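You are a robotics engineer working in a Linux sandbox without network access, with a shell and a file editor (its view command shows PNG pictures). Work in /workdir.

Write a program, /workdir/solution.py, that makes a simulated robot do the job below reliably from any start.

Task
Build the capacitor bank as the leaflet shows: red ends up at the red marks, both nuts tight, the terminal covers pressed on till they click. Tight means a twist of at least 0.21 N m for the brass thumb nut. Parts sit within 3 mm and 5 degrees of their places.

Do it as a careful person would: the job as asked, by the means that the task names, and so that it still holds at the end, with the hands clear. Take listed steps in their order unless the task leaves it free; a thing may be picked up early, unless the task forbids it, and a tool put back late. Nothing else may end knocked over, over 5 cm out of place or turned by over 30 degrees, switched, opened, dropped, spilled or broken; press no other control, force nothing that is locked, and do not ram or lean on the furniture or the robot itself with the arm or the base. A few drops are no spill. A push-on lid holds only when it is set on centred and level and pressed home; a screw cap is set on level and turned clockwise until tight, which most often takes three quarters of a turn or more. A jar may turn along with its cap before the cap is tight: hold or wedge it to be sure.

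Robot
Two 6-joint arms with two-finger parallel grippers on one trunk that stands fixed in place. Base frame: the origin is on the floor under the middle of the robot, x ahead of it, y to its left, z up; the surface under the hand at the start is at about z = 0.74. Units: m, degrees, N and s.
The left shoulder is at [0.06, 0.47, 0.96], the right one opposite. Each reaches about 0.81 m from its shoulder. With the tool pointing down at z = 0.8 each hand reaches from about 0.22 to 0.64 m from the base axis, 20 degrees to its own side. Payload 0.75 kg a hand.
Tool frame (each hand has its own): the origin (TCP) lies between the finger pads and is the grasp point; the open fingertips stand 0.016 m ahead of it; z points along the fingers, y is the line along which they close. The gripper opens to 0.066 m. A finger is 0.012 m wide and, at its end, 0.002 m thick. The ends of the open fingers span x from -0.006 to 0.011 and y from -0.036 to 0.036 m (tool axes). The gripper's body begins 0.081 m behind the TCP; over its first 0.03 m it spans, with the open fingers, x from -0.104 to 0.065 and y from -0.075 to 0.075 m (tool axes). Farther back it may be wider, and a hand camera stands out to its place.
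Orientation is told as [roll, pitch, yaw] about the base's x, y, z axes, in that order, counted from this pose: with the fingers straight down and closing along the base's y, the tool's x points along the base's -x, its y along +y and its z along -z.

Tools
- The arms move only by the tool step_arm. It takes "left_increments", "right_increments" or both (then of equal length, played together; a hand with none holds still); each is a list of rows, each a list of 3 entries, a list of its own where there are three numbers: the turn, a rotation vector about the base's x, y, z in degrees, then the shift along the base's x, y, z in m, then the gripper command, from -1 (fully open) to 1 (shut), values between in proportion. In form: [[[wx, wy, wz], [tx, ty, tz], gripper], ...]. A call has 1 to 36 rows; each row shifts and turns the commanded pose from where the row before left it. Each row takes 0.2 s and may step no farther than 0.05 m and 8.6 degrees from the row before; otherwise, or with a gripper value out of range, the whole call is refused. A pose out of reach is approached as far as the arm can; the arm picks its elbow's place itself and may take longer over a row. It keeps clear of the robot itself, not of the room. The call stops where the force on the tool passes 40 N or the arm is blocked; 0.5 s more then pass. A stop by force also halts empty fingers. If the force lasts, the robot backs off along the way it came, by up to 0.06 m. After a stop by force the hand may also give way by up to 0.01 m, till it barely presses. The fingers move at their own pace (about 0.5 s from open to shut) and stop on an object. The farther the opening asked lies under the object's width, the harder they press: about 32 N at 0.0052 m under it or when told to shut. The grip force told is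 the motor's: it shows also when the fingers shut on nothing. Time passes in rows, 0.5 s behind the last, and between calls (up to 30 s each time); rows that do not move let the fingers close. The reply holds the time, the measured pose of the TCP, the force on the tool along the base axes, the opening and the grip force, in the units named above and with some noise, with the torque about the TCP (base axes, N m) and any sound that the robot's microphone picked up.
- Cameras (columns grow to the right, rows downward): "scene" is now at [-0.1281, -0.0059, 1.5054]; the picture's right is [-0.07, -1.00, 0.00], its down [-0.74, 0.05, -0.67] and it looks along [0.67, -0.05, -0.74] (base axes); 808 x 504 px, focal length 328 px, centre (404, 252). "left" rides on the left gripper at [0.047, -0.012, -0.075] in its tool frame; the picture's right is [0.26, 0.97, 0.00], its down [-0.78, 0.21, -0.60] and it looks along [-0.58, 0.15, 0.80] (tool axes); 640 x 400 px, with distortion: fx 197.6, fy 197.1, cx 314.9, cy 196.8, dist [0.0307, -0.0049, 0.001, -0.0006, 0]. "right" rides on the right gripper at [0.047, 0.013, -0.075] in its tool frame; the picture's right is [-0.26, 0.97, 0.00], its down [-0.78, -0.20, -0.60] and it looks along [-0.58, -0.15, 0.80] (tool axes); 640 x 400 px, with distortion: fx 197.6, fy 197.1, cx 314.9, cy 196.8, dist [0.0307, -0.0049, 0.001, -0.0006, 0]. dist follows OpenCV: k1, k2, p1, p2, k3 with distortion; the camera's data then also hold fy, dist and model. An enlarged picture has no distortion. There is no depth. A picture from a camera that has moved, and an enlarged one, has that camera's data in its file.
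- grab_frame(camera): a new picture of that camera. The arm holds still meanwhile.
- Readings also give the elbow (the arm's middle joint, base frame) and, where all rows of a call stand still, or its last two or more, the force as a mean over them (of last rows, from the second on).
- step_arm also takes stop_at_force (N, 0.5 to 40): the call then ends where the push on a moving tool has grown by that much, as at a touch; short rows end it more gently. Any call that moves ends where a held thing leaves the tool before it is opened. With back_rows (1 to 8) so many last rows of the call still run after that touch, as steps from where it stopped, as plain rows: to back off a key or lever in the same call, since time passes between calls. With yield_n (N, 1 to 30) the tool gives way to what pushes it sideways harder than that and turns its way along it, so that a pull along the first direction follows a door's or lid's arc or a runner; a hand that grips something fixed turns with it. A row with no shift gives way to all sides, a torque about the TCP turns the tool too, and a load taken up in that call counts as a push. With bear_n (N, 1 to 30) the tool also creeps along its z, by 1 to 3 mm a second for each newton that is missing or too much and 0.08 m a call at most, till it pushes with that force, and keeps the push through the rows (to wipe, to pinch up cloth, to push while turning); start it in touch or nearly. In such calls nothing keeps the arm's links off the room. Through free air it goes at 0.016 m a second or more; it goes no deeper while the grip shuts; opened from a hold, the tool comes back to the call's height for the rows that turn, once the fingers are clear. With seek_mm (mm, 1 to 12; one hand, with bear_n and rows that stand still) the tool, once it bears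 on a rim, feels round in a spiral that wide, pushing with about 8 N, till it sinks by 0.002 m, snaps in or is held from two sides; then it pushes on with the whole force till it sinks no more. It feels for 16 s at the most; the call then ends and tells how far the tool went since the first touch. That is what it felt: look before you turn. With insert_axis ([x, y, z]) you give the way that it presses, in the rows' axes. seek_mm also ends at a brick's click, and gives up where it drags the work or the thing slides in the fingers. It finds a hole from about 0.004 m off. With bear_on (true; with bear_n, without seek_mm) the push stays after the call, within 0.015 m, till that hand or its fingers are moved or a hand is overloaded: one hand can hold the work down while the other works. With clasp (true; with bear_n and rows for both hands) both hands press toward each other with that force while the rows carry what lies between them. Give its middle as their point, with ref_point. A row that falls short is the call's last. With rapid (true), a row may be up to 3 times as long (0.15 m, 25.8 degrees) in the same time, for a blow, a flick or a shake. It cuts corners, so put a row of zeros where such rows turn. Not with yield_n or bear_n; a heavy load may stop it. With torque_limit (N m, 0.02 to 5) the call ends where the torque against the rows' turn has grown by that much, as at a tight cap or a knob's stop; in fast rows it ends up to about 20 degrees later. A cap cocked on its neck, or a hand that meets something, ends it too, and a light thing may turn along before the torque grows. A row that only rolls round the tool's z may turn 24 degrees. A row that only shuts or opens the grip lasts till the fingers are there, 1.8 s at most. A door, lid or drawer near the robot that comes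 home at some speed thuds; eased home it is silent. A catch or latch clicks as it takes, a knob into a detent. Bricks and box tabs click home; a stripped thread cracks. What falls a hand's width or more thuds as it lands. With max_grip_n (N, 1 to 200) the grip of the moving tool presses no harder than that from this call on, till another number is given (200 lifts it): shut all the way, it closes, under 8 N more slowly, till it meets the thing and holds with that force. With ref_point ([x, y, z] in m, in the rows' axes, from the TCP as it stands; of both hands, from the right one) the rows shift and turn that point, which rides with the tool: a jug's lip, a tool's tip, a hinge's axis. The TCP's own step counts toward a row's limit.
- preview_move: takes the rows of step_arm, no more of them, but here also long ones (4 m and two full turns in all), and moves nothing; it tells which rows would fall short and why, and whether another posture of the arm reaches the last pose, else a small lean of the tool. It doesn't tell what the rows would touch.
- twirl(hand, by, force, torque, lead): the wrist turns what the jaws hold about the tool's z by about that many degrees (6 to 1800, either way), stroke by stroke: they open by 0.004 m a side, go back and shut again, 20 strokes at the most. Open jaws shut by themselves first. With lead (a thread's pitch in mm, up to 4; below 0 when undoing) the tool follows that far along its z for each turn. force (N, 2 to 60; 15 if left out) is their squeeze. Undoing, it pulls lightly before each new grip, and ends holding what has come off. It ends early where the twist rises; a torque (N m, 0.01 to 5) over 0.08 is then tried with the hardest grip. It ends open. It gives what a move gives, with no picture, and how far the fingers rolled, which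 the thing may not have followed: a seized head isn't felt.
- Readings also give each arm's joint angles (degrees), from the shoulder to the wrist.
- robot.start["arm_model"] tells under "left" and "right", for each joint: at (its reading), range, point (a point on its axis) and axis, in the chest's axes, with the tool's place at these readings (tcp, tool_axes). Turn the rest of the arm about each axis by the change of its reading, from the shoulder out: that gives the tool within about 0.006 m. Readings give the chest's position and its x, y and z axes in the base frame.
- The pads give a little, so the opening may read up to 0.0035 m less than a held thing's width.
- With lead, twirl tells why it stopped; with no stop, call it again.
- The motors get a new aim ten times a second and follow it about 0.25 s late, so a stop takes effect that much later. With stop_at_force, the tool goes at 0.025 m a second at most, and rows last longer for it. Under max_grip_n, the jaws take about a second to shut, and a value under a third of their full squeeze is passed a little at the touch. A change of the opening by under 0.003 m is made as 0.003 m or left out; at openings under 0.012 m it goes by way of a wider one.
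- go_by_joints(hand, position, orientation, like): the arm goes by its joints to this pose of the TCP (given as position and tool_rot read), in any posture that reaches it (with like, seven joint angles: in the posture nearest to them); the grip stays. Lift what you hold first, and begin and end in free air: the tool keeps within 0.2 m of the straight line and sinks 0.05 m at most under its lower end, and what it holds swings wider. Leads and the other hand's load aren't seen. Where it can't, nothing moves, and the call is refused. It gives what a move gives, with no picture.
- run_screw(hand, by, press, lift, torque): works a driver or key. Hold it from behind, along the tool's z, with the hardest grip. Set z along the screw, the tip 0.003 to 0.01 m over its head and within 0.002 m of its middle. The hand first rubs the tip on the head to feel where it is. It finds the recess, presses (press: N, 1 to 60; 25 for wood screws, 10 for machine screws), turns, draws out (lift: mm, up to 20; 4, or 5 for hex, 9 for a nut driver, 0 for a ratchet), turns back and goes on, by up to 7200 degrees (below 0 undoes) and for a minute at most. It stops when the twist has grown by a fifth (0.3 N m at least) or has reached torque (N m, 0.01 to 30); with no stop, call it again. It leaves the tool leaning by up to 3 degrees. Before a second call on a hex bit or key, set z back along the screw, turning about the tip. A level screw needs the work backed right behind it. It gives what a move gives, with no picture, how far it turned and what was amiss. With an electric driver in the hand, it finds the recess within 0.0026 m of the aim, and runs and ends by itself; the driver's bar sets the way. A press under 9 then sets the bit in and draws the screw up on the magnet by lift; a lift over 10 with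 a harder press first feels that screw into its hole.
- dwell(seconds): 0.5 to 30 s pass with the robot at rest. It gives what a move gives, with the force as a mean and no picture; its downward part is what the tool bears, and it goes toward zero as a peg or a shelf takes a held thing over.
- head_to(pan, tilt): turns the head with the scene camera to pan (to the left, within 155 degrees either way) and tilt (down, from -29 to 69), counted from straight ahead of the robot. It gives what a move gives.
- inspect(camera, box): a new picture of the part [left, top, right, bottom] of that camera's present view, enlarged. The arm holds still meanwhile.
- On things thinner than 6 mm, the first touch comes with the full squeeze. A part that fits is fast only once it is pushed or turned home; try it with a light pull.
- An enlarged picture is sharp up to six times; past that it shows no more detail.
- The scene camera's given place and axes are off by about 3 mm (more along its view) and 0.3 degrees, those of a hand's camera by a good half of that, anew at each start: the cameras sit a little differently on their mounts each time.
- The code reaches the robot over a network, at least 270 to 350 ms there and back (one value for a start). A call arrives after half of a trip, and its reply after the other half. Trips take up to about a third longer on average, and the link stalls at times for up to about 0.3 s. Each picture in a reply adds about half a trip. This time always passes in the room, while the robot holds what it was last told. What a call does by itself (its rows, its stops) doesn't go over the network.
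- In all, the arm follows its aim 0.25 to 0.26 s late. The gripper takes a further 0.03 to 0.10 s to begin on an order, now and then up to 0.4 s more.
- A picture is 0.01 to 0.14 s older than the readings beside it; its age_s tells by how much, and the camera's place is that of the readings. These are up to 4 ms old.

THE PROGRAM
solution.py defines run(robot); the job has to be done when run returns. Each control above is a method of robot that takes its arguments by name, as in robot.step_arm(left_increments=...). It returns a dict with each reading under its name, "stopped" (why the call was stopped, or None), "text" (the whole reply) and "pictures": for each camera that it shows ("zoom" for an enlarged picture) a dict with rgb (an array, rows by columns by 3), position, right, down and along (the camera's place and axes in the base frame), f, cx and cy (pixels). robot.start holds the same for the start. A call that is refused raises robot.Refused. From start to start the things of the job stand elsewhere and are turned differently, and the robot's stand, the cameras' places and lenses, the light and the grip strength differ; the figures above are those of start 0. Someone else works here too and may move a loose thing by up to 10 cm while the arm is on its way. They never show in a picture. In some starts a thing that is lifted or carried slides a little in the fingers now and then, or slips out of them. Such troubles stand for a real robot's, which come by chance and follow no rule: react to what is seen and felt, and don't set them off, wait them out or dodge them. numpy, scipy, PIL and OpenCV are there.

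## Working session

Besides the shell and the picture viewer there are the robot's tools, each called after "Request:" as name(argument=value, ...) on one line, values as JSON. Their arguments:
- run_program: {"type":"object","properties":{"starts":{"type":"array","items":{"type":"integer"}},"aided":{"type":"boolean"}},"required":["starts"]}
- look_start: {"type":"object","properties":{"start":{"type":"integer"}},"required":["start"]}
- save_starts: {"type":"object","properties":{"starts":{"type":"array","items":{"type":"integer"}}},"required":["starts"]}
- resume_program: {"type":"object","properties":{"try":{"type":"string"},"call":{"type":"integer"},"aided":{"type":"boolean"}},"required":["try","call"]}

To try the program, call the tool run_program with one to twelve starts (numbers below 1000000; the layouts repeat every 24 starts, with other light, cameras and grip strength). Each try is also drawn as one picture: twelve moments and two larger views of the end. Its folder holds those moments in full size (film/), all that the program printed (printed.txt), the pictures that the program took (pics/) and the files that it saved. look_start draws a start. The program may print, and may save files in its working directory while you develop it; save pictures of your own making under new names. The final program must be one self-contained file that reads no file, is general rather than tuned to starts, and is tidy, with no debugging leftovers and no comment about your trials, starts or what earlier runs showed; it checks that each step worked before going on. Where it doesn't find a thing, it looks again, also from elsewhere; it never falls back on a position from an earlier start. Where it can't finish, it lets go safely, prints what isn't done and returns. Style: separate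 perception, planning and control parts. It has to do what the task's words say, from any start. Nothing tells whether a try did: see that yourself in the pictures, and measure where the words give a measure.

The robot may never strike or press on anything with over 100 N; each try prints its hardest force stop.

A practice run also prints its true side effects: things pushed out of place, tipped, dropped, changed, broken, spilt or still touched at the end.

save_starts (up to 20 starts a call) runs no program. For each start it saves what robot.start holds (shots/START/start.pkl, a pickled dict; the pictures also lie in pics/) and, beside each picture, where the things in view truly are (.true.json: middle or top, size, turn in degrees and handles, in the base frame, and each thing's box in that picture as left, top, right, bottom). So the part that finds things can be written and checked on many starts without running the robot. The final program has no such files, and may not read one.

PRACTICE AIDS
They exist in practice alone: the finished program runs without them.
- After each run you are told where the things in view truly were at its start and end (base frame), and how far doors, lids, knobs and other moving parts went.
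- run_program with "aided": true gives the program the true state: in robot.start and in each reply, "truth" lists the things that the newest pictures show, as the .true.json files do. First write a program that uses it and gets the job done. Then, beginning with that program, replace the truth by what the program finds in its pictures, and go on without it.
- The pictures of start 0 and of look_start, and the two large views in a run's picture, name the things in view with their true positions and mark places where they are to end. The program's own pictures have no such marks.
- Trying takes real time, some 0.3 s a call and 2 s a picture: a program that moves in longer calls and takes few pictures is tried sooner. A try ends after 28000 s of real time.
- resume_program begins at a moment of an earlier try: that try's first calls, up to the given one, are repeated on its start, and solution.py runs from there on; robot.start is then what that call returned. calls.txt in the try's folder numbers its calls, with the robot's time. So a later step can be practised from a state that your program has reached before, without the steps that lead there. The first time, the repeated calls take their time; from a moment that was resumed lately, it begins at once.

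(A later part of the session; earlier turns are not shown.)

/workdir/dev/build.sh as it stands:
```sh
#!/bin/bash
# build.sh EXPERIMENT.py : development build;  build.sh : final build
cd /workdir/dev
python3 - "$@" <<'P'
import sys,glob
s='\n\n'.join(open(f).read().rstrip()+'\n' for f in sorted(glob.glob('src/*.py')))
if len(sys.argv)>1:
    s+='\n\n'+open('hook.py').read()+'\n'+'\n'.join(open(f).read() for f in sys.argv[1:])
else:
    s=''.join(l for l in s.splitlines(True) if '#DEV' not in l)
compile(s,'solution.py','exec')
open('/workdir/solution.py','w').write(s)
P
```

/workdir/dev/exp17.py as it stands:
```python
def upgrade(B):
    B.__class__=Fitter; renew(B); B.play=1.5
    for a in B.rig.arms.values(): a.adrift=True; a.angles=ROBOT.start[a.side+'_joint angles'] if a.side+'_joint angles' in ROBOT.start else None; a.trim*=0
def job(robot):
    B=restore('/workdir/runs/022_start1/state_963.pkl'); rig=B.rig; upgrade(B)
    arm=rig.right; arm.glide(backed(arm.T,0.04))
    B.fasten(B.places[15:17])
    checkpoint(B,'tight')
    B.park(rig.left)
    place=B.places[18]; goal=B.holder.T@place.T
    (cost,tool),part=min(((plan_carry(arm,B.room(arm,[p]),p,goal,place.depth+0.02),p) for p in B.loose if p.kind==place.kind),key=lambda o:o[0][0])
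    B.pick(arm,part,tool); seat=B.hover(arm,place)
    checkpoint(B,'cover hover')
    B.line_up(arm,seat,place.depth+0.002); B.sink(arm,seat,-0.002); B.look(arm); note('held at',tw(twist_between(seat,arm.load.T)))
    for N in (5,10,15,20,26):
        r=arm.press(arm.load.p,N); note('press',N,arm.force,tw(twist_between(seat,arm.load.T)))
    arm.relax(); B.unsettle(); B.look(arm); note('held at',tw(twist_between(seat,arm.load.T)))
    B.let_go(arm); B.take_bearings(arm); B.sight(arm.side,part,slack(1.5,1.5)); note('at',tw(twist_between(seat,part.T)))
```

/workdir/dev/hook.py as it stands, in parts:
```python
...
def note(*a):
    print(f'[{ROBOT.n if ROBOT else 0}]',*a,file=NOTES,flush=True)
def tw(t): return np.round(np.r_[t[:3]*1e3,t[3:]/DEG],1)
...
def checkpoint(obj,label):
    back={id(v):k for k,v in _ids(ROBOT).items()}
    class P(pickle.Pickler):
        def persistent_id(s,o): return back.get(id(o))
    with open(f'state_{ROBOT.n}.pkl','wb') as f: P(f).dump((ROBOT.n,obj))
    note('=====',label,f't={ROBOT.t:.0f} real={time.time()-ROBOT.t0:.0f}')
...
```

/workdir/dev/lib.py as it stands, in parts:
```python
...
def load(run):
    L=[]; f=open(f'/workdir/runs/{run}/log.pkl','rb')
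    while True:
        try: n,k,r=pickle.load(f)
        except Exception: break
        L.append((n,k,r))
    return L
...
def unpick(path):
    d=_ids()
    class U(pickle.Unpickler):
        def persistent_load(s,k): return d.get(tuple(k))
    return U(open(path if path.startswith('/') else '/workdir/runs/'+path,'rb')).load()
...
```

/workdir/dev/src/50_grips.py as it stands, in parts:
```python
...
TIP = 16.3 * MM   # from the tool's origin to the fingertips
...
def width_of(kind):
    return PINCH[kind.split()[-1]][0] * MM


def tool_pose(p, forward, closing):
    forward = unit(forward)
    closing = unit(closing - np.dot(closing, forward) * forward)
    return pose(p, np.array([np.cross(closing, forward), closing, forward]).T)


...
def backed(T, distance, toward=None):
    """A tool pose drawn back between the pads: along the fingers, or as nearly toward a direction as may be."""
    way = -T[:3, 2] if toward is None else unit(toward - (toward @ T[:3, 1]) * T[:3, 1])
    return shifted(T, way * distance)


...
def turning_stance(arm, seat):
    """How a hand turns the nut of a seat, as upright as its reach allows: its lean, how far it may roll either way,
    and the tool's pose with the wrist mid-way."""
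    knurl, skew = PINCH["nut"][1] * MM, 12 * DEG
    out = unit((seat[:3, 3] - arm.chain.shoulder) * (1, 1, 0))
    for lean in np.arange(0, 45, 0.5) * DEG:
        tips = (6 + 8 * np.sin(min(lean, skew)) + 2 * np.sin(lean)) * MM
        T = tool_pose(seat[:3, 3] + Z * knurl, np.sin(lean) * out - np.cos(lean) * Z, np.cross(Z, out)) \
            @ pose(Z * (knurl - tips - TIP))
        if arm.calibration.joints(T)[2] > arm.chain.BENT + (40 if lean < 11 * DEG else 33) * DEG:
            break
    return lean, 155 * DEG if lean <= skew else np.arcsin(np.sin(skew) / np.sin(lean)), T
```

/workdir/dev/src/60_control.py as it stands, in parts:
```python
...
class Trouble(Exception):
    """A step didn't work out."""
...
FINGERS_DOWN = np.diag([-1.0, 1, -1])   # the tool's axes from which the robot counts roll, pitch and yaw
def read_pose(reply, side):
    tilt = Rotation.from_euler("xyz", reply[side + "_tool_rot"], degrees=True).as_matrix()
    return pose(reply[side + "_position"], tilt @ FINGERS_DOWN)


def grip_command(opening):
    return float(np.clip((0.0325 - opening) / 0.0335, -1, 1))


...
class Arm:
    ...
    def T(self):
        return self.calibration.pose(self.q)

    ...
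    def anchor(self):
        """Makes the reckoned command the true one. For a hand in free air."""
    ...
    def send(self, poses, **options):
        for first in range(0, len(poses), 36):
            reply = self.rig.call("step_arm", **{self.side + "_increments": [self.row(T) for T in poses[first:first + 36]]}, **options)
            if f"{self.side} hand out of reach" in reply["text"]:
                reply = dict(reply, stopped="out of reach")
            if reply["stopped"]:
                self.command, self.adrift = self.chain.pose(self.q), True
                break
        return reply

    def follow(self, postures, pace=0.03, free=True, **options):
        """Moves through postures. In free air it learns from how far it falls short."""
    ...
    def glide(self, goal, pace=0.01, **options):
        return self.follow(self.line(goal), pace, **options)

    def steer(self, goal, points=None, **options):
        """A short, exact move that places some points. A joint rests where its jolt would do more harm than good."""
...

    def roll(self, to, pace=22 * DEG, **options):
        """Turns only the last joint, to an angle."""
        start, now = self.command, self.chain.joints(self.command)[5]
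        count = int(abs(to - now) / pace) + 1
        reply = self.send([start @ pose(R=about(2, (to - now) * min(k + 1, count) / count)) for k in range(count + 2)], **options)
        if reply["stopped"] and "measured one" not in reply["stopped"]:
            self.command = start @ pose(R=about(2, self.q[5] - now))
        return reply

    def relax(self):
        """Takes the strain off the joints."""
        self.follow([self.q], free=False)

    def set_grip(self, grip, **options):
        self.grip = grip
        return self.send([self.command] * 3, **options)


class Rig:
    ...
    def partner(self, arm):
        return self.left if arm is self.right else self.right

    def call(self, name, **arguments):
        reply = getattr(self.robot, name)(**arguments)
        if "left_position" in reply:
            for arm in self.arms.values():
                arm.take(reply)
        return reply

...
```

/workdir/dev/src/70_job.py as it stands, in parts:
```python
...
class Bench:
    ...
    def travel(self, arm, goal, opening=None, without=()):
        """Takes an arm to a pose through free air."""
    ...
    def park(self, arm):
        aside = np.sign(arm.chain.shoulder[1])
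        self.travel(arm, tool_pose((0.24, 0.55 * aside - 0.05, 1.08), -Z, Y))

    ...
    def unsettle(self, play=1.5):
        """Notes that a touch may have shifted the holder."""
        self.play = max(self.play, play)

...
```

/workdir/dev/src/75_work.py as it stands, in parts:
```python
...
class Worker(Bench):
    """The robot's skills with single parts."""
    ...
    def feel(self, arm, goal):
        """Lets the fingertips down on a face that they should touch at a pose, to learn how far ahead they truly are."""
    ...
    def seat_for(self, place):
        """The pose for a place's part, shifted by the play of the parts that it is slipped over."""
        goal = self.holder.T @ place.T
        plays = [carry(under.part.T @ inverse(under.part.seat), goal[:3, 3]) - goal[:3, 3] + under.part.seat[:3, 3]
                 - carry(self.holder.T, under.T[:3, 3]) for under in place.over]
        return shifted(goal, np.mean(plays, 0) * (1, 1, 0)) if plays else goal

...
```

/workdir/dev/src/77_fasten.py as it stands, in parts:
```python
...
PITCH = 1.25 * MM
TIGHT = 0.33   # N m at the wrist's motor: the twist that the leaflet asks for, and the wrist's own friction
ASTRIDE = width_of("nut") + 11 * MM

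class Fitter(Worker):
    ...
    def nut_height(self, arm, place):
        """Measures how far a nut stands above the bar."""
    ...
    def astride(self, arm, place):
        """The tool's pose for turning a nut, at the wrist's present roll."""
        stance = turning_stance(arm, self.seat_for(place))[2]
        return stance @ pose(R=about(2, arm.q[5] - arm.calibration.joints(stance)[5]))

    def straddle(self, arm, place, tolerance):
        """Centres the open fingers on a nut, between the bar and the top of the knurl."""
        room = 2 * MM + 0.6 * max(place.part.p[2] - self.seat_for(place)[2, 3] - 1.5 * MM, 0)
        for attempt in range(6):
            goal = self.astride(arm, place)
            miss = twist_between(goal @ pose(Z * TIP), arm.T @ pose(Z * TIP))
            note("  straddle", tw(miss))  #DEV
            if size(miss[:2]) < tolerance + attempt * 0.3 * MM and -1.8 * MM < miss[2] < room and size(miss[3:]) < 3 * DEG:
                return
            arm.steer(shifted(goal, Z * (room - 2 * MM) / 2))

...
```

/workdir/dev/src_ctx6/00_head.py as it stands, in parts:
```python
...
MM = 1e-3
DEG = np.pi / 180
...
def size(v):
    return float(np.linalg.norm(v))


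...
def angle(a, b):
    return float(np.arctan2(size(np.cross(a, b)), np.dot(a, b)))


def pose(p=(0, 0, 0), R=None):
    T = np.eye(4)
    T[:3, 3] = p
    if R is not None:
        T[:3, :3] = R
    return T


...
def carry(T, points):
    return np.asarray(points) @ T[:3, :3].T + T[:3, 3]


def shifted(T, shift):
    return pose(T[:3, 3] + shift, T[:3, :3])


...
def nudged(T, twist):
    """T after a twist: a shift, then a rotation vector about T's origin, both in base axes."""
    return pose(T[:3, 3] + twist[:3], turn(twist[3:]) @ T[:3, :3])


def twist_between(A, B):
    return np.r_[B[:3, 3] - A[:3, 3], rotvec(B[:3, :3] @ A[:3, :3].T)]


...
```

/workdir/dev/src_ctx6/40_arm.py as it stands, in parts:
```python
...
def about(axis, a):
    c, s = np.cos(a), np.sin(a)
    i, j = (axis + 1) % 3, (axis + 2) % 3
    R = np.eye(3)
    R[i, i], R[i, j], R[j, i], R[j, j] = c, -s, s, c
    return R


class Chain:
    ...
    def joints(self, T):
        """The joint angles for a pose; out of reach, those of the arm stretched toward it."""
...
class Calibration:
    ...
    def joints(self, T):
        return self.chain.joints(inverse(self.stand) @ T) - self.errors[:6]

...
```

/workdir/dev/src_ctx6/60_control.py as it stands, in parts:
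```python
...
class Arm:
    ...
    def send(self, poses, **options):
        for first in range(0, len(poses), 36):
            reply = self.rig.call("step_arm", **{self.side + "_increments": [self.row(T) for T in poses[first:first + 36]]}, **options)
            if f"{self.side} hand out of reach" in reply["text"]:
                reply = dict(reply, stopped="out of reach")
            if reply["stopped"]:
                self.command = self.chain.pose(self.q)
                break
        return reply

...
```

```bash
cd /workdir/dev; python3 - <<'P'
exec(open('/workdir/dev/lib.py').read())
np.set_printoptions(precision=1,suppress=True,linewidth=200)
L=load('028_start1')
for side,a,b in (('right',989,1196),('left',1187,1226)):
  last=None
  for i,(n,k,r) in enumerate(L):
    c=963+i
    if a<=c<=b and side+'_position' in r:
        p=np.array(r[side+'_position'])*1e3; F=np.array(r[side+'_force'])
        if last is None or size(p-last[0])>0.4 or size(F-last[1])>2.5 or n!='step_arm' or r['stopped']:
            print(side,c,n,[x[0] for x in k if 'incr' in x] or k.get('hand'),'STOP' if r['stopped'] else '',p,F); last=p,F
P
```

```text
right 991 step_arm ['l']  [ 467.4 -317.2  877.9] [-1.1  0.5 -1.6]
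right 992 go_by_joints left  [ 467.5 -317.3  877.9] [-1.8  0.1 -0.1]
right 1020 step_arm ['l']  [ 467.4 -317.5  878. ] [ 0.7  0.2 -0.5]
right 1049 step_arm ['l'] STOP [ 467.4 -317.5  878. ] [-0.3  0.1  0.5]
right 1053 go_by_joints left  [ 467.4 -317.5  878. ] [0.4 0.  0.1]
right 1075 step_arm ['l'] STOP [ 467.3 -317.5  878. ] [-0.6 -0.6  0.4]
right 1079 go_by_joints left  [ 467.3 -317.5  878. ] [0.7 0.  0. ]
right 1094 step_arm ['l'] STOP [ 467.4 -317.5  878. ] [ 0.4  0.5 -0.2]
right 1098 go_by_joints left  [ 467.4 -317.5  878. ] [ 0.  -0.2  0.9]
right 1130 step_arm ['l'] STOP [ 467.4 -317.5  878. ] [-0.1  0.2  0.8]
right 1134 go_by_joints left  [ 467.3 -317.5  878. ] [ 0.  -0.4 -0.7]
right 1148 step_arm ['l'] STOP [ 467.3 -317.5  878. ] [ 0.3  0.  -0.1]
right 1152 go_by_joints left  [ 467.3 -317.5  878. ] [ 0.7 -0.4  0.4]
right 1166 step_arm ['l'] STOP [ 467.3 -317.5  878. ] [-0.3 -0.1  0.2]
right 1170 go_by_joints left  [ 467.3 -317.5  878. ] [-0.1  0.9 -0.4]
right 1190 step_arm ['r']  [ 466.2 -317.8  869.5] [-4.8 -2.3  7.9]
right 1191 step_arm ['r']  [ 465.6 -317.1  869.6] [10.7  3.8 -2.8]
right 1192 step_arm ['r']  [ 465.5 -316.9  869.8] [ 8.2  3.5 -3.6]
right 1193 step_arm ['r']  [ 465.8 -317.2  870. ] [ 2.4  2.4 -5.7]
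right 1194 step_arm ['r']  [ 468.  -316.1  873.4] [15.9  6.9 -2.6]
right 1195 step_arm ['r']  [ 465.9 -317.7  873.7] [ 2.8  0.4 -7.6]
right 1196 step_arm ['r']  [ 466.8 -315.5  875.6] [10.9  5.3 -2.9]
left 1188 step_arm ['l']  [471.9  60.3 879.8] [-12.4  14.2  -0.9]
left 1189 step_arm ['l']  [471.3  59.7 879.7] [-19.2  18.5   0.1]
left 1190 step_arm ['r']  [471.4  59.7 879.6] [-16.6  16.9  -0.4]
left 1191 step_arm ['r']  [471.4  59.7 879.6] [-14.7  14.9  -0.4]
left 1193 step_arm ['r']  [471.4  59.7 879.6] [-12.2  13.3   0.6]
left 1194 step_arm ['r']  [471.4  59.7 879.6] [-11.5  11.   -0.3]
left 1196 step_arm ['r']  [471.4  59.7 879.6] [-8.4  9.2  1.2]
left 1197 step_arm ['r']  [471.5  59.7 879.5] [ 17.  -15.3  10.4]
left 1198 step_arm ['r'] STOP [471.4  59.8 879.5] [-15.5  14.3  -6.3]
left 1199 step_arm ['r']  [471.4  59.8 879.6] [-13.1  12.9  -6.2]
left 1200 step_arm ['r']  [471.4  59.8 879.6] [-11.3  11.9  -4.2]
left 1201 step_arm ['r']  [471.4  59.8 879.6] [-9.8  7.9 -3.5]
left 1202 go_by_joints right  [471.4  59.7 879.6] [-9.2  7.8 -3.3]
left 1206 step_arm ['r']  [471.4  59.7 879.6] [-6.5  5.8 -1.9]
left 1209 step_arm ['r']  [471.4  59.7 879.6] [-5.1  3.5 -1.9]
left 1214 step_arm ['r']  [471.4  59.7 879.6] [-2.3  3.  -1.2]
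left 1216 step_arm ['r'] STOP [471.5  59.7 879.5] [-2.   1.6  0.3]
left 1221 step_arm ['l']  [471.1  60.1 879.8] [-15.7  15.2  -3.9]
left 1222 step_arm ['r']  [471.2  59.8 880.2] [-13.1  13.2  -2.3]
left 1223 step_arm ['r']  [471.3  59.8 880.5] [-11.5  10.3  -2.3]
left 1224 step_arm ['l']  [471.1  61.4 880.4] [ 2.5 -1.1  2.3]
left 1225 step_arm ['l']  [472.6  58.  887.8] [ 24.2 -22.2   0.9]
left 1226 step_arm ['l']  [471.6  57.4 887.4] [-3.7  4.1  3.1]
```

```bash
cd /workdir/dev; cat > exp18.py <<'P'
def job(robot):
    B=Worker(robot); rig=B.rig; L,R=rig.left,rig.right
    def show(label): note(label,'R',R.chain.pose(R.q)[:3,3]*1e3,R.force,'L',L.chain.pose(L.q)[:3,3]*1e3,L.force)
    def probe(label):
        show(label); R.send([R.command]*3); show('   still')
        g=R.T; R.steer(shifted(g,-Z*0.003)); show('   down3'); R.steer(g); R.relax(); show('   back')
    B.park(L); R.follow([R.calibration.joints(tool_pose((0.47,-0.31,0.88),-Z,Y))]); R.anchor(); R.relax(); probe('start'); probe('again')
    L.anchor(); probe('left anchored')
    L.roll(100*DEG,pace=5*DEG,torque_limit=0.02); probe('left torque stop')
    L.glide(shifted(L.T,0.03*X),stop_at_force=0.5); probe('left force stop')
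    L.glide(shifted(L.T,-0.03*X)); probe('left moved')
    for _ in range(3): rig.call('dwell',seconds=30)
    probe('waited')
P
./build.sh exp18.py
```

```text
(no output)
```

Request:
run_program(starts=[1])

```text
start 1: the program ran to its end; ended at 153 s after 40 calls; force stops 0; side effects: none; picture: runs/029_start1/film.png
truly, at the start (base frame, m): capacitor cell middle [0.312, 0.274, 0.763], turned 149.0 degrees; capacitor cell middle [0.471, 0.228, 0.792], turned 74.0 degrees; capacitor cell middle [0.384, 0.044, 0.763], turned 109.0 degrees; capacitor cell middle [0.395, 0.152, 0.792], turned 102.0 degrees; capacitor cell middle [0.678, 0.145, 0.763], turned -29.0 degrees; capacitor cell middle [0.547, 0.228, 0.792], turned 130.0 degrees; link bar middle [0.329, -0.117, 0.756], turned 5.0 degrees; link bar middle [0.333, -0.168, 0.756], turned 2.0 degrees; link bar middle [0.337, -0.22, 0.756], turned 4.0 degrees; link bar middle [0.341, -0.272, 0.756], turned 6.0 degrees; link bar middle [0.344, -0.324, 0.756], turned 3.0 degrees; cell spacer middle [0.565, -0.13, 0.759], turned -93.0 degrees; clamp bar middle [0.642, -0.134, 0.761], turned -93.0 degrees; red terminal middle [0.665, -0.42, 0.756], turned -38.0 degrees; white terminal middle [0.575, -0.433, 0.756], turned 63.0 degrees; red terminal cover middle [0.505, -0.394, 0.751], turned 80.0 degrees
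truly, at the end (base frame, m): capacitor cell middle [0.312, 0.274, 0.763], turned 149.0 degrees; capacitor cell middle [0.471, 0.228, 0.792], turned 74.0 degrees; capacitor cell middle [0.384, 0.044, 0.763], turned 109.0 degrees; capacitor cell middle [0.395, 0.152, 0.792], turned 102.0 degrees; capacitor cell middle [0.678, 0.145, 0.763], turned -29.0 degrees; capacitor cell middle [0.547, 0.228, 0.792], turned 130.0 degrees; link bar middle [0.329, -0.117, 0.756], turned 5.0 degrees; link bar middle [0.333, -0.168, 0.756], turned 2.0 degrees; link bar middle [0.337, -0.22, 0.756], turned 4.0 degrees; link bar middle [0.341, -0.272, 0.756], turned 6.0 degrees; link bar middle [0.344, -0.324, 0.756], turned 3.0 degrees; cell spacer middle [0.565, -0.13, 0.759], turned -93.0 degrees; clamp bar middle [0.642, -0.134, 0.761], turned -93.0 degrees; red terminal middle [0.665, -0.42, 0.756], turned -38.0 degrees; white terminal middle [0.575, -0.433, 0.756], turned 63.0 degrees; red terminal cover middle [0.505, -0.394, 0.751], turned 80.0 degrees
```

```bash
cd /workdir/dev; ./nt 029_start1 . | cut -c1-150
```

```text
[1] travel left 1 [-0.8 -0.6 -1.4 0.4 -0.2 -0.2] q [8.88 -33.74 116.86 0.37 96.62 9.12]
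[5] start R [470.2 -310.2 879.7] [-5.4 -2.4 -5.4] L [239.1 500.2 1079.7] [1.4 -1 -4.6]
[6] still R [470.5 -310 880.1] [-5.4 -2.1 -3.8] L [239.1 500.2 1079.9] [1.7 -1.4 -3.1]
[7] down3 R [470.5 -310.3 877.7] [-11.1 -4.3 1.4] L [239.1 500.2 1080] [1.5 -1.1 -3.4]
[9] back R [470.7 -309.4 880.6] [4.3 1.6 -0.7] L [239.2 500.3 1080.1] [1.7 -1.6 -1.4]
[9] again R [470.7 -309.4 880.6] [4.3 1.6 -0.7] L [239.2 500.3 1080.1] [1.7 -1.6 -1.4]
[10] still R [470.7 -309.3 880.7] [3.5 0 -1.6] L [239.1 500.3 1080.2] [2 -2.2 -2.1]
[11] down3 R [472 -309.1 879.4] [-2.1 -1.1 4.8] L [239.1 500.3 1080.3] [1.4 -0.7 -1.6]
[13] back R [471.3 -309.1 882.5] [7.8 3.5 -0.2] L [239.1 500.3 1080.5] [1.4 -0.9 -1.5]
[14] left anchored R [471.3 -309.2 882.5] [7.1 2.9 0] L [239 500.3 1080.5] [2 0.1 -0.5]
[15] still R [471.2 -309.2 882.5] [6.9 2.3 0.3] L [239 500.3 1080.6] [2 -1 -0.8]
[16] down3 R [471.1 -309.3 881.2] [-6 -2.7 3.3] L [239 500.3 1080.6] [1.9 0.1 0.2]
[18] back R [470.4 -309.5 883] [3.5 1.2 0.7] L [238.9 500.3 1080.7] [2.5 0.3 0.3]
[19] left torque stop R [470.5 -309.5 882.7] [5.7 1.9 0] L [238.6 500.7 1080.8] [1.5 -1.8 -2.8]
[20] still R [470.4 -309.6 882.6] [5.4 2.3 0.2] L [238.6 500.8 1080.9] [0.5 -2 -2]
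[21] down3 R [470.7 -309.8 880.3] [-4.4 -1.2 3.3] L [238.6 500.8 1081] [1.2 -0.4 -0.7]
[23] back R [469.8 -309.5 883.4] [7.5 3.6 -0.1] L [238.5 500.8 1081.1] [1.1 -1.4 -1.5]
[24] ! step_arm stopped in row 2 (left hand): the force on the tool changed by as much as was asked; the commanded pose now lies on the row's line, as
[24] left force stop R [469.8 -309.4 883.4] [0.5 1.4 1.2] L [238.5 500.5 1081.1] [-1.5 -1.3 -4.7]
[25] still R [469.8 -309.4 883.3] [1.1 1 0.5] L [238.6 500.6 1081.3] [-0.3 1.5 -4.8]
[26] down3 R [470.3 -308.7 877.6] [-3.5 0.1 3.9] L [238.6 500.5 1081.5] [-1 1.2 -4.3]
[28] back R [469.1 -309.2 882.6] [0.2 1.1 0] L [238.7 500.5 1082.1] [0.2 1.4 -3.7]
[29] left moved R [469.2 -309.3 882.6] [0.4 0.7 -0.5] L [209.6 501.2 1088.4] [8.8 -0.3 6.9]
[30] still R [469.2 -309.4 882.7] [1.2 1.4 -0.7] L [209.3 501.1 1088.1] [8.2 -0.5 5]
[31] down3 R [469.2 -309.4 878.5] [-7.2 -4.1 1.5] L [209.1 501.1 1087.9] [8.1 -0.3 5.2]
[33] back R [468.4 -309.3 881.4] [4.5 2.4 -1.5] L [208.4 501.1 1087.5] [6.3 -0.3 4]
[36] waited R [467.6 -309.4 882.5] [-0.1 0.6 0.5] L [206.4 500.6 1087.6] [0.7 0.6 0.5]
[37] still R [467.6 -309.4 882.5] [0.6 -0.8 -0.9] L [206.4 500.6 1087.6] [1.2 0.5 0.3]
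[38] down3 R [467.5 -309.6 877.9] [-6.5 -2.4 1.4] L [206.4 500.6 1087.6] [-0.2 0.6 0]
[40] back R [467.5 -309.4 882.6] [8.7 3.5 1.3] L [206.4 500.6 1087.6] [1.2 -0.9 0.1]
```

```bash
cd /workdir/dev; python3 - <<'P'
exec(open('/workdir/dev/lib.py').read())
np.set_printoptions(precision=2,suppress=True,linewidth=200)
B=unpick('028_start1/state_1187.pkl')[1]; L=load('028_start1')
for side,a,b in (('right',1188,1197),('left',1188,1231)):
  arm=B.rig.arms[side]; C=arm.command; print(side,'e0',(arm.chain.joints(C)-arm.q)/DEG,'trim',arm.trim.ravel()/DEG)
  for i,(n,k,r) in enumerate(L):
    c=963+i
    if a<=c<=b and n=='step_arm' and side+'_increments' in k:
        for w,t,g in k[side+'_increments']: C=nudged(C,np.r_[t,np.array(w)*DEG])
        q=arm.chain.joints(read_pose(r,side))
        print(c,len(k[side+'_increments']),round(g,2),'cmd',C[:3,3]*1e3,'p',np.array(r[side+'_position'])*1e3,'e',(arm.chain.joints(C)-q)/DEG,r[side+'_force'])
P
```

```text
right e0 [ 0.13 -2.23 -0.32  0.02 -0.25  0.3 ] trim [-0.07 -0.06 -0.03 -0.01 -0.14  0.02  0.    0.14  0.2  -0.01 -0.14  0.02]
1190 3 -0.17 cmd [ 470.02 -314.9   878.29] p [ 466.2 -317.8  869.5] e [ 0.   -1.01 -0.26  0.41 -0.46 -0.14] [-4.8, -2.3, 7.9]
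1191 4 -0.17 cmd [ 471.92 -313.7   895.49] p [ 465.6 -317.1  869.6] e [ 0.03 -3.24 -0.25  0.21 -0.37 -0.06] [10.7, 3.8, -2.8]
1192 1 -0.17 cmd [ 473.22 -313.4   897.19] p [ 465.5 -316.9  869.8] e [-0.04 -3.37 -0.35  0.26 -0.55 -0.27] [8.2, 3.5, -3.6]
1193 1 -0.17 cmd [ 473.72 -313.6   899.09] p [ 465.8 -317.2  870. ] e [ 0.02 -3.55 -0.41  0.11 -0.47  0.22] [2.4, 2.4, -5.7]
1194 1 -0.17 cmd [ 473.72 -313.2   900.89] p [ 468.  -316.1  873.4] e [ 0.01 -3.46 -0.2   0.18 -0.24 -0.08] [15.9, 6.9, -2.6]
1195 2 -0.17 cmd [ 472.02 -313.1   901.79] p [ 465.9 -317.7  873.7] e [ 0.3  -3.49 -0.3  -0.08 -0.34  0.31] [2.8, 0.4, -7.6]
1196 9 -0.17 cmd [ 472.02 -313.1   901.79] p [ 466.8 -315.5  875.6] e [-0.44 -1.73 -2.79  1.25  3.55 -0.83] [10.9, 5.3, -2.9]
1197 3 0.25 cmd [ 472.02 -313.1   901.79] p [ 465.9 -317.3  875.4] e [-0.28 -1.55 -3.13  1.3   3.63 -0.61] [16.4, 5.9, -0.2]
left e0 [-0.09 -0.91  0.16 -0.09 -0.77  0.29] trim [ 0.03  0.11 -0.07 -0.05 -0.09  0.05  0.02  0.04 -0.04 -0.05 -0.09  0.05]
1188 4 -0.17 cmd [472.6  58.3 888.6] p [471.9  60.3 879.8] e [-0.1  -0.79 -0.13  0.01 -0.1  -0.3 ] [-12.4, 14.2, -0.9]
1189 3 1.0 cmd [472.6  58.3 888.6] p [471.3  59.7 879.7] e [-0.01 -1.    0.25 -0.01 -0.47 -0.19] [-19.2, 18.5, 0.1]
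1221 3 -0.17 cmd [472.6  58.3 888.6] p [471.1  60.1 879.8] e [-0.06 -1.18  0.63  0.1  -0.97 -0.24] [-15.7, 15.2, -3.9]
1224 8 -0.17 cmd [472.6  58.3 888.6] p [471.1  61.4 880.4] e [-0.03 -1.13  0.69 -0.29 -1.31 -0.22] [2.5, -1.1, 2.3]
1225 7 -0.17 cmd [473.5  55.1 911.2] p [472.6  58.  887.8] e [ 0.03 -3.18  1.76 -0.55 -1.84  0.05] [24.2, -22.2, 0.9]
1226 4 -0.17 cmd [472.1  55.7 888. ] p [471.6  57.4 887.4] e [ 0.07 -0.42  0.76 -0.5  -1.17 -0.22] [-3.7, 4.1, 3.1]
1227 4 -0.17 cmd [473.7  53.8 911.5] p [472.5  56.9 888.2] e [-0.01 -3.07  1.59 -0.42 -1.79 -0.04] [23.6, -21.6, 1.8]
1228 4 -0.17 cmd [472.8  54.6 887.8] p [471.1  56.5 884.8] e [ 0.06 -0.67  0.8  -0.27 -1.43 -0.18] [-22.4, 20.0, -3.3]
1229 6 -0.17 cmd [475.2  53.8 911.1] p [474.1  55.8 887.8] e [ 0.   -3.11  1.65 -0.25 -1.6   0.11] [24.0, -23.1, 1.1]
1230 2 -0.17 cmd [473.6  53.9 888.2] p [473.1  55.3 885.4] e [ 0.06 -0.8   1.08 -0.39 -1.36 -0.22] [-20.4, 20.3, -3.5]
1231 3 0.25 cmd [473.6  53.9 888.2] p [470.5  55.2 884.1] e [ 0.23 -1.21  1.67 -0.37 -2.4   0.13] [-5.2, 4.7, 4.6]
```

```bash
cd /workdir/dev; python3 - <<'P'
f='src/50_grips.py'; s=open(f).read()
s=s.replace("tips = (6 + 8 * np.sin(min(lean, skew)) + 2 * np.sin(lean)) * MM","tips = (4.5 + 8 * np.sin(min(lean, skew)) + 2 * np.sin(lean)) * MM")
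s=s.replace("(40 if lean < 11 * DEG else 33) * DEG:","(38 if lean < 11 * DEG else 33) * DEG:")
open(f,'w').write(s)
f='src/60_control.py'; s=open(f).read()
s=s.replace('''                self.command, self.adrift = self.chain.pose(self.q), True
                break''','''                self.command = self.chain.pose(self.q)
                self.adrift = self.rig.partner(self).adrift = True
                break''')
a=s.index('    def roll('); b=s.index('    def relax(')
s=s[:a]+'''    def roll(self, to, pace=22 * DEG):
        """Turns only the last joint, to an angle."""
        sweep = to - self.chain.joints(self.command)[5]
        count = int(abs(sweep) / pace) + 1
        reply = self.send([self.command @ pose(R=about(2, sweep * min(k + 1, count) / count)) for k in range(count + 1)])
        if reply["stopped"]:
            raise Trouble(f"the {self.side} wrist was stopped: {reply['stopped']}")

'''+s[b:]
open(f,'w').write(s)

f='src/77_fasten.py'; s=open(f).read()
a=s.index('    def straddle')
s=s[:a]+'''    def off_nut(self, arm, place):
        """How far the fingertips are from their place beside a nut."""
        return twist_between(self.astride(arm, place) @ pose(Z * TIP), arm.T @ pose(Z * TIP))

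    def straddle(self, arm, place, aside=2.5 * MM, above=1.8 * MM):
        """Centres the open fingers on a nut, clear of the bar and well down the knurl."""
        spare = 0.6 * max(place.part.p[2] - self.seat_for(place)[2, 3] - 1.5 * MM, 0)
        for attempt in range(7):
            miss, leeway = self.off_nut(arm, place), attempt * 0.2 * MM
            note("  straddle", tw(miss))  #DEV
            if size(miss[:2]) < aside + leeway and -2 * MM < miss[2] < above + spare + leeway and size(miss[3:]) < 3 * DEG:
                return
            arm.steer(shifted(self.astride(arm, place), Z * spare / 2))
        raise Trouble(f"the fingers don't come to {place.name}")

    def reach_nut(self, place):
        """Brings the hand that reaches a nut best to it, and feels for the bar beside the nut."""
        seat = self.seat_for(place)
        arm = min(self.rig.arms.values(), key=lambda arm: turning_stance(arm, seat)[0])
        lean, _, stance = turning_stance(arm, seat)
        note("reach", arm.side, lean / DEG)  #DEV
        self.travel(arm, backed(stance, 0.04), ASTRIDE)
        for gap in (0.024, 0.01):
            self.nut_height(arm, place)
            arm.steer(backed(self.astride(arm, place), gap))
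        stance = self.astride(arm, place)
        self.feel(arm, shifted(stance, Z * (seat[2, 3] + 6 * MM * np.sin(lean) - carry(stance, Z * TIP)[2])))
        arm.glide(self.astride(arm, place), free=False)
        self.straddle(arm, place, 1.5 * MM)
        return arm

    def grip_nut(self, arm, place, roll, grip=1.0):
        """Rolls the open fingers to an angle and shuts them on a nut."""
        self.straddle(arm, place, 3 * MM, 5 * MM)
        arm.roll(roll)
        self.straddle(arm, place)
        arm.set_grip(grip)
        self.unsettle()
        if abs(arm.opening - width_of("nut")) > 2 * MM:
            raise Trouble(f"the fingers missed {place.name}")

    def leave_nut(self, arm, place):
        """Opens the fingers and tells how high the nut stands."""
        note("rolled", round(arm.opening * 1e3, 1), tw(self.off_nut(arm, place)), arm.force, arm.torque)  #DEV
        arm.set_grip(grip_command(ASTRIDE))
        self.unsettle()
        return self.nut_height(arm, place)

    def run_down(self, arm, place):
        """Spins a nut down till it is just clear of the bar."""
        nut, widest = place.part, 2 * turning_stance(arm, self.seat_for(place))[1]
        height = self.nut_height(arm, place)
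        allowed = 2 * np.pi * (height / PITCH + 3)
        while allowed > 0:
            sweep = min((height - CLEAR) / PITCH * 2 * np.pi, widest)
            if sweep < min(90 * DEG, widest):
                return
            self.grip_nut(arm, place, -sweep / 2, grip_command(width_of("nut") - 0.0045))
            arm.roll(sweep / 2)
            nut.T = nut.seat = shifted(nut.T, -Z * PITCH * sweep / (2 * np.pi))
            height, allowed = self.leave_nut(arm, place), allowed - sweep
        raise Trouble(f"{place.name} doesn't run down")

    def twist(self, arm, place, wanted, back=0.0):
        """Turns a nut with the hardest grip, a little at a time, till the wrist feels a twist; then back by an angle."""
        lean, widest, _ = turning_stance(arm, self.seat_for(place))
        reach, drag = min(widest, 120 * DEG if lean < 3 * DEG else 60 * DEG), 0.3 * np.sin(lean)
        for _ in range(int(500 * DEG / reach)):
            self.grip_nut(arm, place, -reach)
            roll, felt, start = -reach, 0, arm.T[:3, 3]
            while roll < reach and felt < wanted + drag and size(arm.T[:3, 3] - start) < 4 * MM:
                roll += (6 if felt > 0.17 + drag else 16) * DEG
                arm.roll(roll)
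                felt = -arm.torque @ arm.T[:3, 2]
                note("twist", place.name, round(roll / DEG), round(arm.q[5] / DEG, 1), round(felt, 2), (arm.T[:3, 3] - start) * 1e3)  #DEV
            bears = felt > min(wanted, TIGHT) + drag
            arm.roll(arm.q[5] - bears * back - DEG)
            if self.leave_nut(arm, place) < CLEAR + 0.5 * MM and bears:
                return
        raise Trouble(f"{place.name} doesn't get tight")

    def fasten(self, first, second):
        """Tightens both nuts evenly, so that the bar stays level. The idle hand holds the holder by the other nut."""
        hands = {}
        for place in (first, second):
            hands[place] = self.reach_nut(place)
            self.run_down(hands[place], place)
            checkpoint(self, place.name + " down")  #DEV
        for place, other, wanted, back in ((second, first, SNUG, 80 * DEG), (first, second, SNUG, 0),
                                           (second, first, TIGHT + 0.05, 0), (first, second, TIGHT + 0.05, 0)):
            self.grip_nut(hands[other], other, 0)
            self.nut_height(hands[place], place)
            self.twist(hands[place], place, wanted, back)
            self.leave_nut(hands[other], other)
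        for arm in hands.values():
            arm.glide(backed(arm.T, 0.04))
'''
s=s.replace('''TIGHT = 0.33   # N m at the wrist's motor: the twist that the leaflet asks for, and the wrist's own friction
''','''CLEAR = 1.4 * MM          # a nut that is seen this high over the bar surely still runs free
SNUG, TIGHT = 0.21, 0.33  # N m at the wrist's motor, of which up to 0.1 is the wrist's own friction
''')
open(f,'w').write(s)
P
sed -i 's/B.fasten(B.places\[15:17\])/B.fasten(*B.places[15:17])/' exp17.py; ./build.sh exp17.py
```

```text
(no output)
```

Request:
resume_program(try="022_start1", call=963)

```text
start 1: the program ran to its end; ended at 1714 s after 58 calls; force stops 0; side effects: bank clamp is still touched; bank nut1 is still touched; bank clamp does not stay where it was left; picture: runs/030_start1/film.png
truly, at the start (base frame, m): capacitor cell middle [0.312, 0.274, 0.763], turned 149.0 degrees; capacitor cell middle [0.471, 0.228, 0.792], turned 74.0 degrees; capacitor cell middle [0.384, 0.044, 0.763], turned 109.0 degrees; capacitor cell middle [0.395, 0.152, 0.792], turned 102.0 degrees; capacitor cell middle [0.678, 0.145, 0.763], turned -29.0 degrees; capacitor cell middle [0.547, 0.228, 0.792], turned 130.0 degrees; link bar middle [0.329, -0.117, 0.756], turned 5.0 degrees; link bar middle [0.333, -0.168, 0.756], turned 2.0 degrees; link bar middle [0.337, -0.22, 0.756], turned 4.0 degrees; link bar middle [0.341, -0.272, 0.756], turned 6.0 degrees; link bar middle [0.344, -0.324, 0.756], turned 3.0 degrees; cell spacer middle [0.565, -0.13, 0.759], turned -93.0 degrees; clamp bar middle [0.642, -0.134, 0.761], turned -93.0 degrees; red terminal middle [0.665, -0.42, 0.756], turned -38.0 degrees; white terminal middle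 [0.575, -0.433, 0.756], turned 63.0 degrees; red terminal cover middle [0.505, -0.394, 0.751], turned 80.0 degrees
truly, at the end (base frame, m): capacitor cell middle [0.476, -0.065, 0.799], turned 148.0 degrees; capacitor cell middle [0.478, -0.011, 0.799], turned -126.0 degrees; capacitor cell middle [0.472, -0.168, 0.799], turned 148.0 degrees; capacitor cell middle [0.474, -0.116, 0.799], turned 26.0 degrees; capacitor cell middle [0.47, -0.272, 0.799], turned 147.0 degrees; capacitor cell middle [0.472, -0.22, 0.799], turned -174.0 degrees; link bar middle [0.477, -0.038, 0.756], turned 88.0 degrees; link bar middle [0.475, -0.09, 0.841], turned 88.0 degrees; cell spacer middle [0.474, -0.142, 0.821], turned -92.0 degrees; clamp bar middle [0.474, -0.144, 0.851], turned -92.0 degrees; red terminal middle [0.478, -0.012, 0.855], turned -7.0 degrees; white terminal middle [0.47, -0.273, 0.855], turned 86.0 degrees; red terminal cover middle [0.505, -0.394, 0.751], turned 80.0 degrees; brass thumb nut middle [0.467, -0.327, 0.86], turned -120.0 degrees; black terminal cover middle [0.439, -0.492, 0.751], turned -120.0 degrees; brass thumb nut middle [0.48, 0.041, 0.867], turned -126.0 degrees
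```

```bash
cd /workdir/dev; ./nt 030_start1 "nut 1 down" | grep -v "sight\|bearings\|slid\|straddle\|feel" | cut -c1-150 | tail -150; grep -c straddle ../runs/030_start1/notes.txt; grep "  !" ../runs/030_start1/notes.txt | cut -c1-300
```

```text
[985] ===== nut 1 down t=1651 real=46
[985] reach left 7.0
[986] travel left 1 [-0.2 0.6 -1 0 0 0.2] q [-43.91 44.68 48.17 -3.46 81.25 -1.28]
[989] HEIGHT nut 2 8.57
[992] HEIGHT nut 2 8.07
[1003] floor -0.0010604319806706286 [1.28 0.71 -1.34]
[1007] HEIGHT nut 2 8.26
[1010] rolled 26.4 [1.1 0.3 -2 0.4 0.2 0] [-5.6 4.9 0.4] [-0.2 -0.09 0.11]
[1013] HEIGHT nut 2 7.02
[1021] Traceback (most recent call last):
 File "solution.py", line 2018, in run
 try: job(robot)
 ~~~^^^^^^^
 File "solution.py", line 2027, in job
 B.fasten(*B.places[15:17])
 ~~~~~~~~^^^^^^^^^^^^^^^^^^
 File "solution.py", line 1944, in fasten
 self.run_down(hands[place], place)
 ~~~~~~~~~~~~~^^^^^^^^^^^^^^^^^^^^^
 File "solution.py", line 1915, in run_down
 self.grip_nut(arm, place, -sweep / 2, grip_command(width_of("nut") - 0.0045))
 ~~~~~~~~~~~~~^^^^^^^^^^^^^^^^^^^^^^^^^^^^^^^^^^^^^^^^^^^^^^^^^^^^^^^^^^^^^^^^
 File "solution.py", line 1893, in grip_nut
 ~~~~~~~~~~~~~^^^^^^^^^^^^
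 raise Trouble(f"the fingers don't come to {place.name}")
<run_path>.Trouble: the fingers don't come to nut 2

15
```

```bash
cd /workdir/dev; ./nt 030_start1 "nut 1 down" | cut -c1-150 | head -60; cat > an18.py <<'P'
exec(open('/workdir/dev/lib.py').read())
np.set_printoptions(precision=2,suppress=True,linewidth=200)
run,n0,st,side,a,b=sys.argv[1],int(sys.argv[2]),int(sys.argv[3]),sys.argv[4],int(sys.argv[5]),int(sys.argv[6])
B=unpick(f'{run}/state_{st}.pkl')[1]; L=load(run); arm=B.rig.arms[side]; C=arm.command; print('trim',arm.trim.ravel()/DEG)
for i,(n,k,r) in enumerate(L):
    c=n0+i
    if c<=st: continue
    if n=='go_by_joints' and k['hand']==side:
        C=pose(k['position'],Rotation.from_euler('xyz',k['orientation'],degrees=True).as_matrix()@FINGERS_DOWN); print(c,'anchor')
    if n=='step_arm' and side+'_increments' in k:
        for w,t,g in k[side+'_increments']: C=nudged(C,np.r_[t,np.array(w)*DEG])
        q=arm.chain.joints(read_pose(r,side))
        if a<=c<=b: print(c,len(k[side+'_increments']),round(g,2),'p',(np.array(r[side+'_position'])*1e3).round(1),'q',q/DEG,'e',(arm.chain.joints(C)-q)/DEG,r[side+'_force'])
P
python3 an18.py 030_start1 963 985 left 986 1030 | sed 's/  */ /g; s/\[ /[/g'
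```

```text
[985] ===== nut 1 down t=1651 real=46
[985] reach left 7.0
[986] travel left 1 [-0.2 0.6 -1 0 0 0.2] q [-43.91 44.68 48.17 -3.46 81.25 -1.28]
[988] bearings left 0.79 258 [-1.6 -0.2 0.5 0.4 -0.4 1]
[989] sight left nut 0.85 126 [0.2 0.5 0.6 -0.1 0.1 0]
[989] HEIGHT nut 2 8.57
[991] bearings left 0.79 235 [0.1 -0.2 0.9 0.1 0.1 0.1]
[992] sight left nut 0.79 126 [0.1 0.1 -0.5 0.2 0.2 0]
[992] HEIGHT nut 2 8.07
[994] feel [0.9 -1.2 18 -0.3 -0.8 0.1]
[995] feel [0.7 -0.8 15.7 -0.1 -0.7 0.1]
[996] feel [-0.8 0.6 10.1 0.8 0.1 0.1]
[997] feel [1 -1.1 8.8 0.3 -0.4 0.1]
[998] feel [-0.2 0.2 3.5 1 0.4 0.1]
[999] feel [1.2 -1.5 2.2 0.6 0 0.1]
[1000] feel [0.3 -1 -0.1 1 0.4 0.1]
[1001] feel [0.3 -0.6 0.2 0 -0.7 0]
[1002] feel [0.5 -0.8 -0.1 0.1 -0.7 -0.1]
[1003] bearings left 0.83 232 [0.1 0.3 0.1 0 0.1 0.1]
[1003] slid [-0.3 -0.3 0 0 0 -0.1] holder [475.67 -130.42 754.01]
[1003] floor -0.0010604319806706286 [1.28 0.71 -1.34]
[1004] straddle [1 -1.6 4.5 -0.3 -0.3 0]
[1005] straddle [1.3 -0.5 4.6 0.1 -0.3 -0.1]
[1006] bearings left 0.82 245 [0.2 -0.3 0 0 0.1 0]
[1007] sight left nut 0.83 126 [-0.2 0 0.1 -0.4 0.3 0]
[1007] HEIGHT nut 2 8.26
[1007] straddle [1.2 -1.1 3.4 0.1 -0.2 -0.1]
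[1008] straddle [-0.2 1 -0.8 0.8 0.3 -0.1]
[1010] rolled 26.4 [1.1 0.3 -2 0.4 0.2 0] [-5.6 4.9 0.4] [-0.2 -0.09 0.11]
[1012] bearings left 0.86 606 [0.2 -1 0.3 0.1 0.1 -0.1]
[1012] slid [0.1 0.6 0 0 0 0] holder [475.39 -130.68 754.01]
[1013] sight left nut 0.83 124 [-0.2 0 -0.2 -0.3 -0.1 0]
[1013] HEIGHT nut 2 7.02
[1013] straddle [0.4 -0.7 -1.8 0.3 -0.2 -0.2]
[1014] straddle [8.3 18.7 -5.3 2.7 0.5 1.1]
[1015] straddle [8.2 18.6 -5.2 2.6 0.5 1.1]
[1016] straddle [8.4 18.3 -5 2.5 0.4 1.1]
[1017] straddle [8.4 17.9 -4.5 2.2 0.2 1.1]
[1018] straddle [8.8 17.6 -4 2 0 1.1]
[1019] straddle [10 16.4 -3.2 1.5 -0.4 1.2]
[1020] straddle [10.9 15.3 -2.3 1 -0.8 1.2]
[1021] Traceback (most recent call last):
 File "solution.py", line 2018, in run
 try: job(robot)
 ~~~^^^^^^^
 File "solution.py", line 2027, in job
 B.fasten(*B.places[15:17])
 ~~~~~~~~^^^^^^^^^^^^^^^^^^
 File "solution.py", line 1944, in fasten
 self.run_down(hands[place], place)
 ~~~~~~~~~~~~~^^^^^^^^^^^^^^^^^^^^^
 File "solution.py", line 1915, in run_down
 self.grip_nut(arm, place, -sweep / 2, grip_command(width_of("nut") - 0.0045))
 ~~~~~~~~~~~~~^^^^^^^^^^^^^^^^^^^^^^^^^^^^^^^^^^^^^^^^^^^^^^^^^^^^^^^^^^^^^^^^
 File "solution.py", line 1893, in grip_nut
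 self.straddle(arm, place)
 ~~~~~~~~~~~~~^^^^^^^^^^^^
 File "solution.py", line 1871, in straddle
 raise Trouble(f"the fingers don't come to {place.name}")
<run_path>.Trouble: the fingers don't come to nut 2
trim [0. 0. -0. -0. 0. -0. 0. -0. -0. -0. 0. -0.]
986 23 -0.17 p [464.8 63.8 918. ] q [-43.91 44.68 48.17 -3.46 81.25 -1.28] e [-0.13 -0.26 -1.41 -0.17 0.16 -0.06] [-19.4, 18.5, -3.6]
987 anchor
990 3 -0.17 p [466.3 61.4 902. ] q [-43.98 46.7 47.44 -3.46 80.75 -1.52] e [-0.01 -0.37 -0.82 0.23 0.02 -0.2 ] [-15.0, 14.7, -1.0]
993 6 -0.17 p [467.9 60.8 892.3] q [-43.97 46.68 49.36 -3.32 78.13 -1.77] e [-0.03 -1.53 0.31 0.14 -0.72 -0.16] [11.6, -11.7, 3.5]
994 4 -0.17 p [470.2 58.3 891.8] q [-43.98 46.77 49.37 -3.35 77.11 -2.12] e [0.02 -0.17 -0.46 -0.16 0.09 -0.03] [2.6, -1.3, 5.4]
995 1 -0.17 p [470. 58.6 889.5] q [-43.97 46.94 49.47 -3.36 77.04 -2.1 ] e [-0.01 -0.3 -0.56 0.03 0.53 0.02] [5.4, -5.1, 4.8]
996 1 -0.17 p [468.4 60. 884. ] q [-43.99 47.74 48.94 -3.32 77.97 -2.09] e [0.02 -0.92 0.06 -0.01 -0.59 0.02] [-11.7, 10.9, 0.2]
997 2 -0.17 p [470.3 58.3 882.6] q [-44. 47.83 49.08 -3.28 77.03 -2.15] e [0. -0.19 -0.62 -0. 0.18 0.1 ] [-0.4, -0.1, 4.3]
998 1 -0.17 p [469. 59.5 877.4] q [-43.98 48.64 48.49 -3.34 77.92 -2.08] e [-0.02 -0.95 0.15 0.08 -0.52 -0.04] [-21.3, 20.1, -3.1]
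999 2 -0.17 p [470.5 57.9 876.1] q [-44.01 48.73 48.61 -3.31 77.11 -2.16] e [0.03 -0.2 -0.58 -0.01 0.18 0.13] [1.3, 0.1, 4.7]
1000 1 -0.17 p [469.6 58.3 873.8] q [-44.03 49.18 48.18 -3.34 77.7 -2.11] e [0.02 -0.58 -0.03 0.05 -0.19 -0.01] [3.2, -2.4, 5.5]
1001 8 -0.17 p [469.7 58.8 874. ] q [-44.01 47.55 51.3 -3.29 74.7 -2.03] e [-0.01 -2.58 -0.19 0.18 -0. -0.04] [23.2, -22.5, 1.0]
1002 9 -0.17 p [469.9 58.6 873.6] q [-44.04 47.66 51.17 -3.2 74.73 -1.99] e [0.02 -0.05 -0.33 -0.07 -0.1 -0.01] [5.7, -5.6, 7.9]
1004 4 -0.17 p [470.3 57.6 883.4] q [-43.88 47.62 49.37 -3.8 76.65 -1.89] e [0.16 -2.97 -0.25 -0.1 -0.29 -0.06] [-2.7, 2.9, -8.2]
1005 2 -0.17 p [470.5 58.6 883.4] q [-43.89 47.68 49.23 -3.51 76.94 -1.89] e [0.01 -0.23 -0.33 -0.04 0.21 0.04] [1.6, -0.3, 4.5]
1008 8 -0.17 p [469.1 59.9 878.1] q [-43.9 48.23 49.16 -3.47 77.36 -154.85] e [0.02 -0.77 -0.27 -0.08 -0.19 -0.15] [-21.8, 20.3, -3.0]
1009 3 0.3 p [470.3 60.1 877.8] q [-43.82 48.32 49.06 -3.42 77.24 -154.88] e [-0.05 -0.86 -0.17 -0.13 -0.07 -0.12] [-6.4, 6.3, 0.8]
1010 16 0.3 p [470.4 59.3 876.9] q [-43.78 48.37 49.16 -3.69 76.92 154.45] e [-0.09 -0.91 -0.27 0.15 0.24 0.55] [-5.6, 4.9, 0.4]
1011 3 -0.17 p [470.6 59.6 876.7] q [-43.82 48.36 49.2 -3.48 76.9 154.57] e [-0.06 -0.9 -0.3 -0.07 0.27 0.42] [-2.1, 3.8, 0.1]
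1014 16 -0.17 p [477.5 77.7 873.2] q [-42.47 48.46 49.53 -2.2 78.62 -152.88] e [-1.41 -1. -0.63 -1.35 -1.46 -2.12] [-3.3, 15.4, 6.5]
1015 4 -0.17 p [477.4 77.6 873.3] q [-42.45 48.4 49.64 -2.3 78.52 -152.04] e [-1.45 -3.58 -0.6 -1.69 -1.68 -0.8 ] [16.7, -3.2, -1.7]
1016 4 -0.17 p [477.6 77.4 873.5] q [-42.44 48.37 49.66 -2.31 78.43 -151.14] e [-1.69 -3.75 -0.5 -1.92 -1.94 -1.1 ] [11.4, 0.7, -5.1]
1017 4 -0.17 p [477.5 77.1 873.9] q [-42.46 47.95 50.39 -2.36 77.69 -150.73] e [-1.92 -3.52 -1.17 -2.11 -1.48 -0.85] [-0.2, 15.6, -6.8]
1018 4 -0.17 p [477.9 76.8 874.4] q [-42.44 47.88 50.45 -2.42 77.51 -150.1 ] e [-2.19 -3.87 -0.49 -2.29 -2.23 -1.24] [3.9, 12.4, -5.8]
1019 4 -0.17 p [479. 75.8 875.2] q [-42.41 47.62 50.82 -2.49 76.74 -149.76] e [-2.44 -3.73 -0.85 -2.46 -1.73 -1.17] [25.7, -4.9, -1.1]
1020 4 -0.17 p [479.9 74.9 876. ] q [-42.4 47.29 51.32 -2.54 75.9 -149.63] e [-2.7 -3.66 -0.97 -2.64 -1.48 -1.11] [27.9, -4.7, -1.0]
1021 4 -0.17 p [479.7 74.8 876.4] q [-42.38 47.09 51.63 -2.67 75.63 -149.38] e [-2.96 -3.74 -0.78 -2.75 -1.74 -1.29] [27.0, -4.1, -1.2]
```

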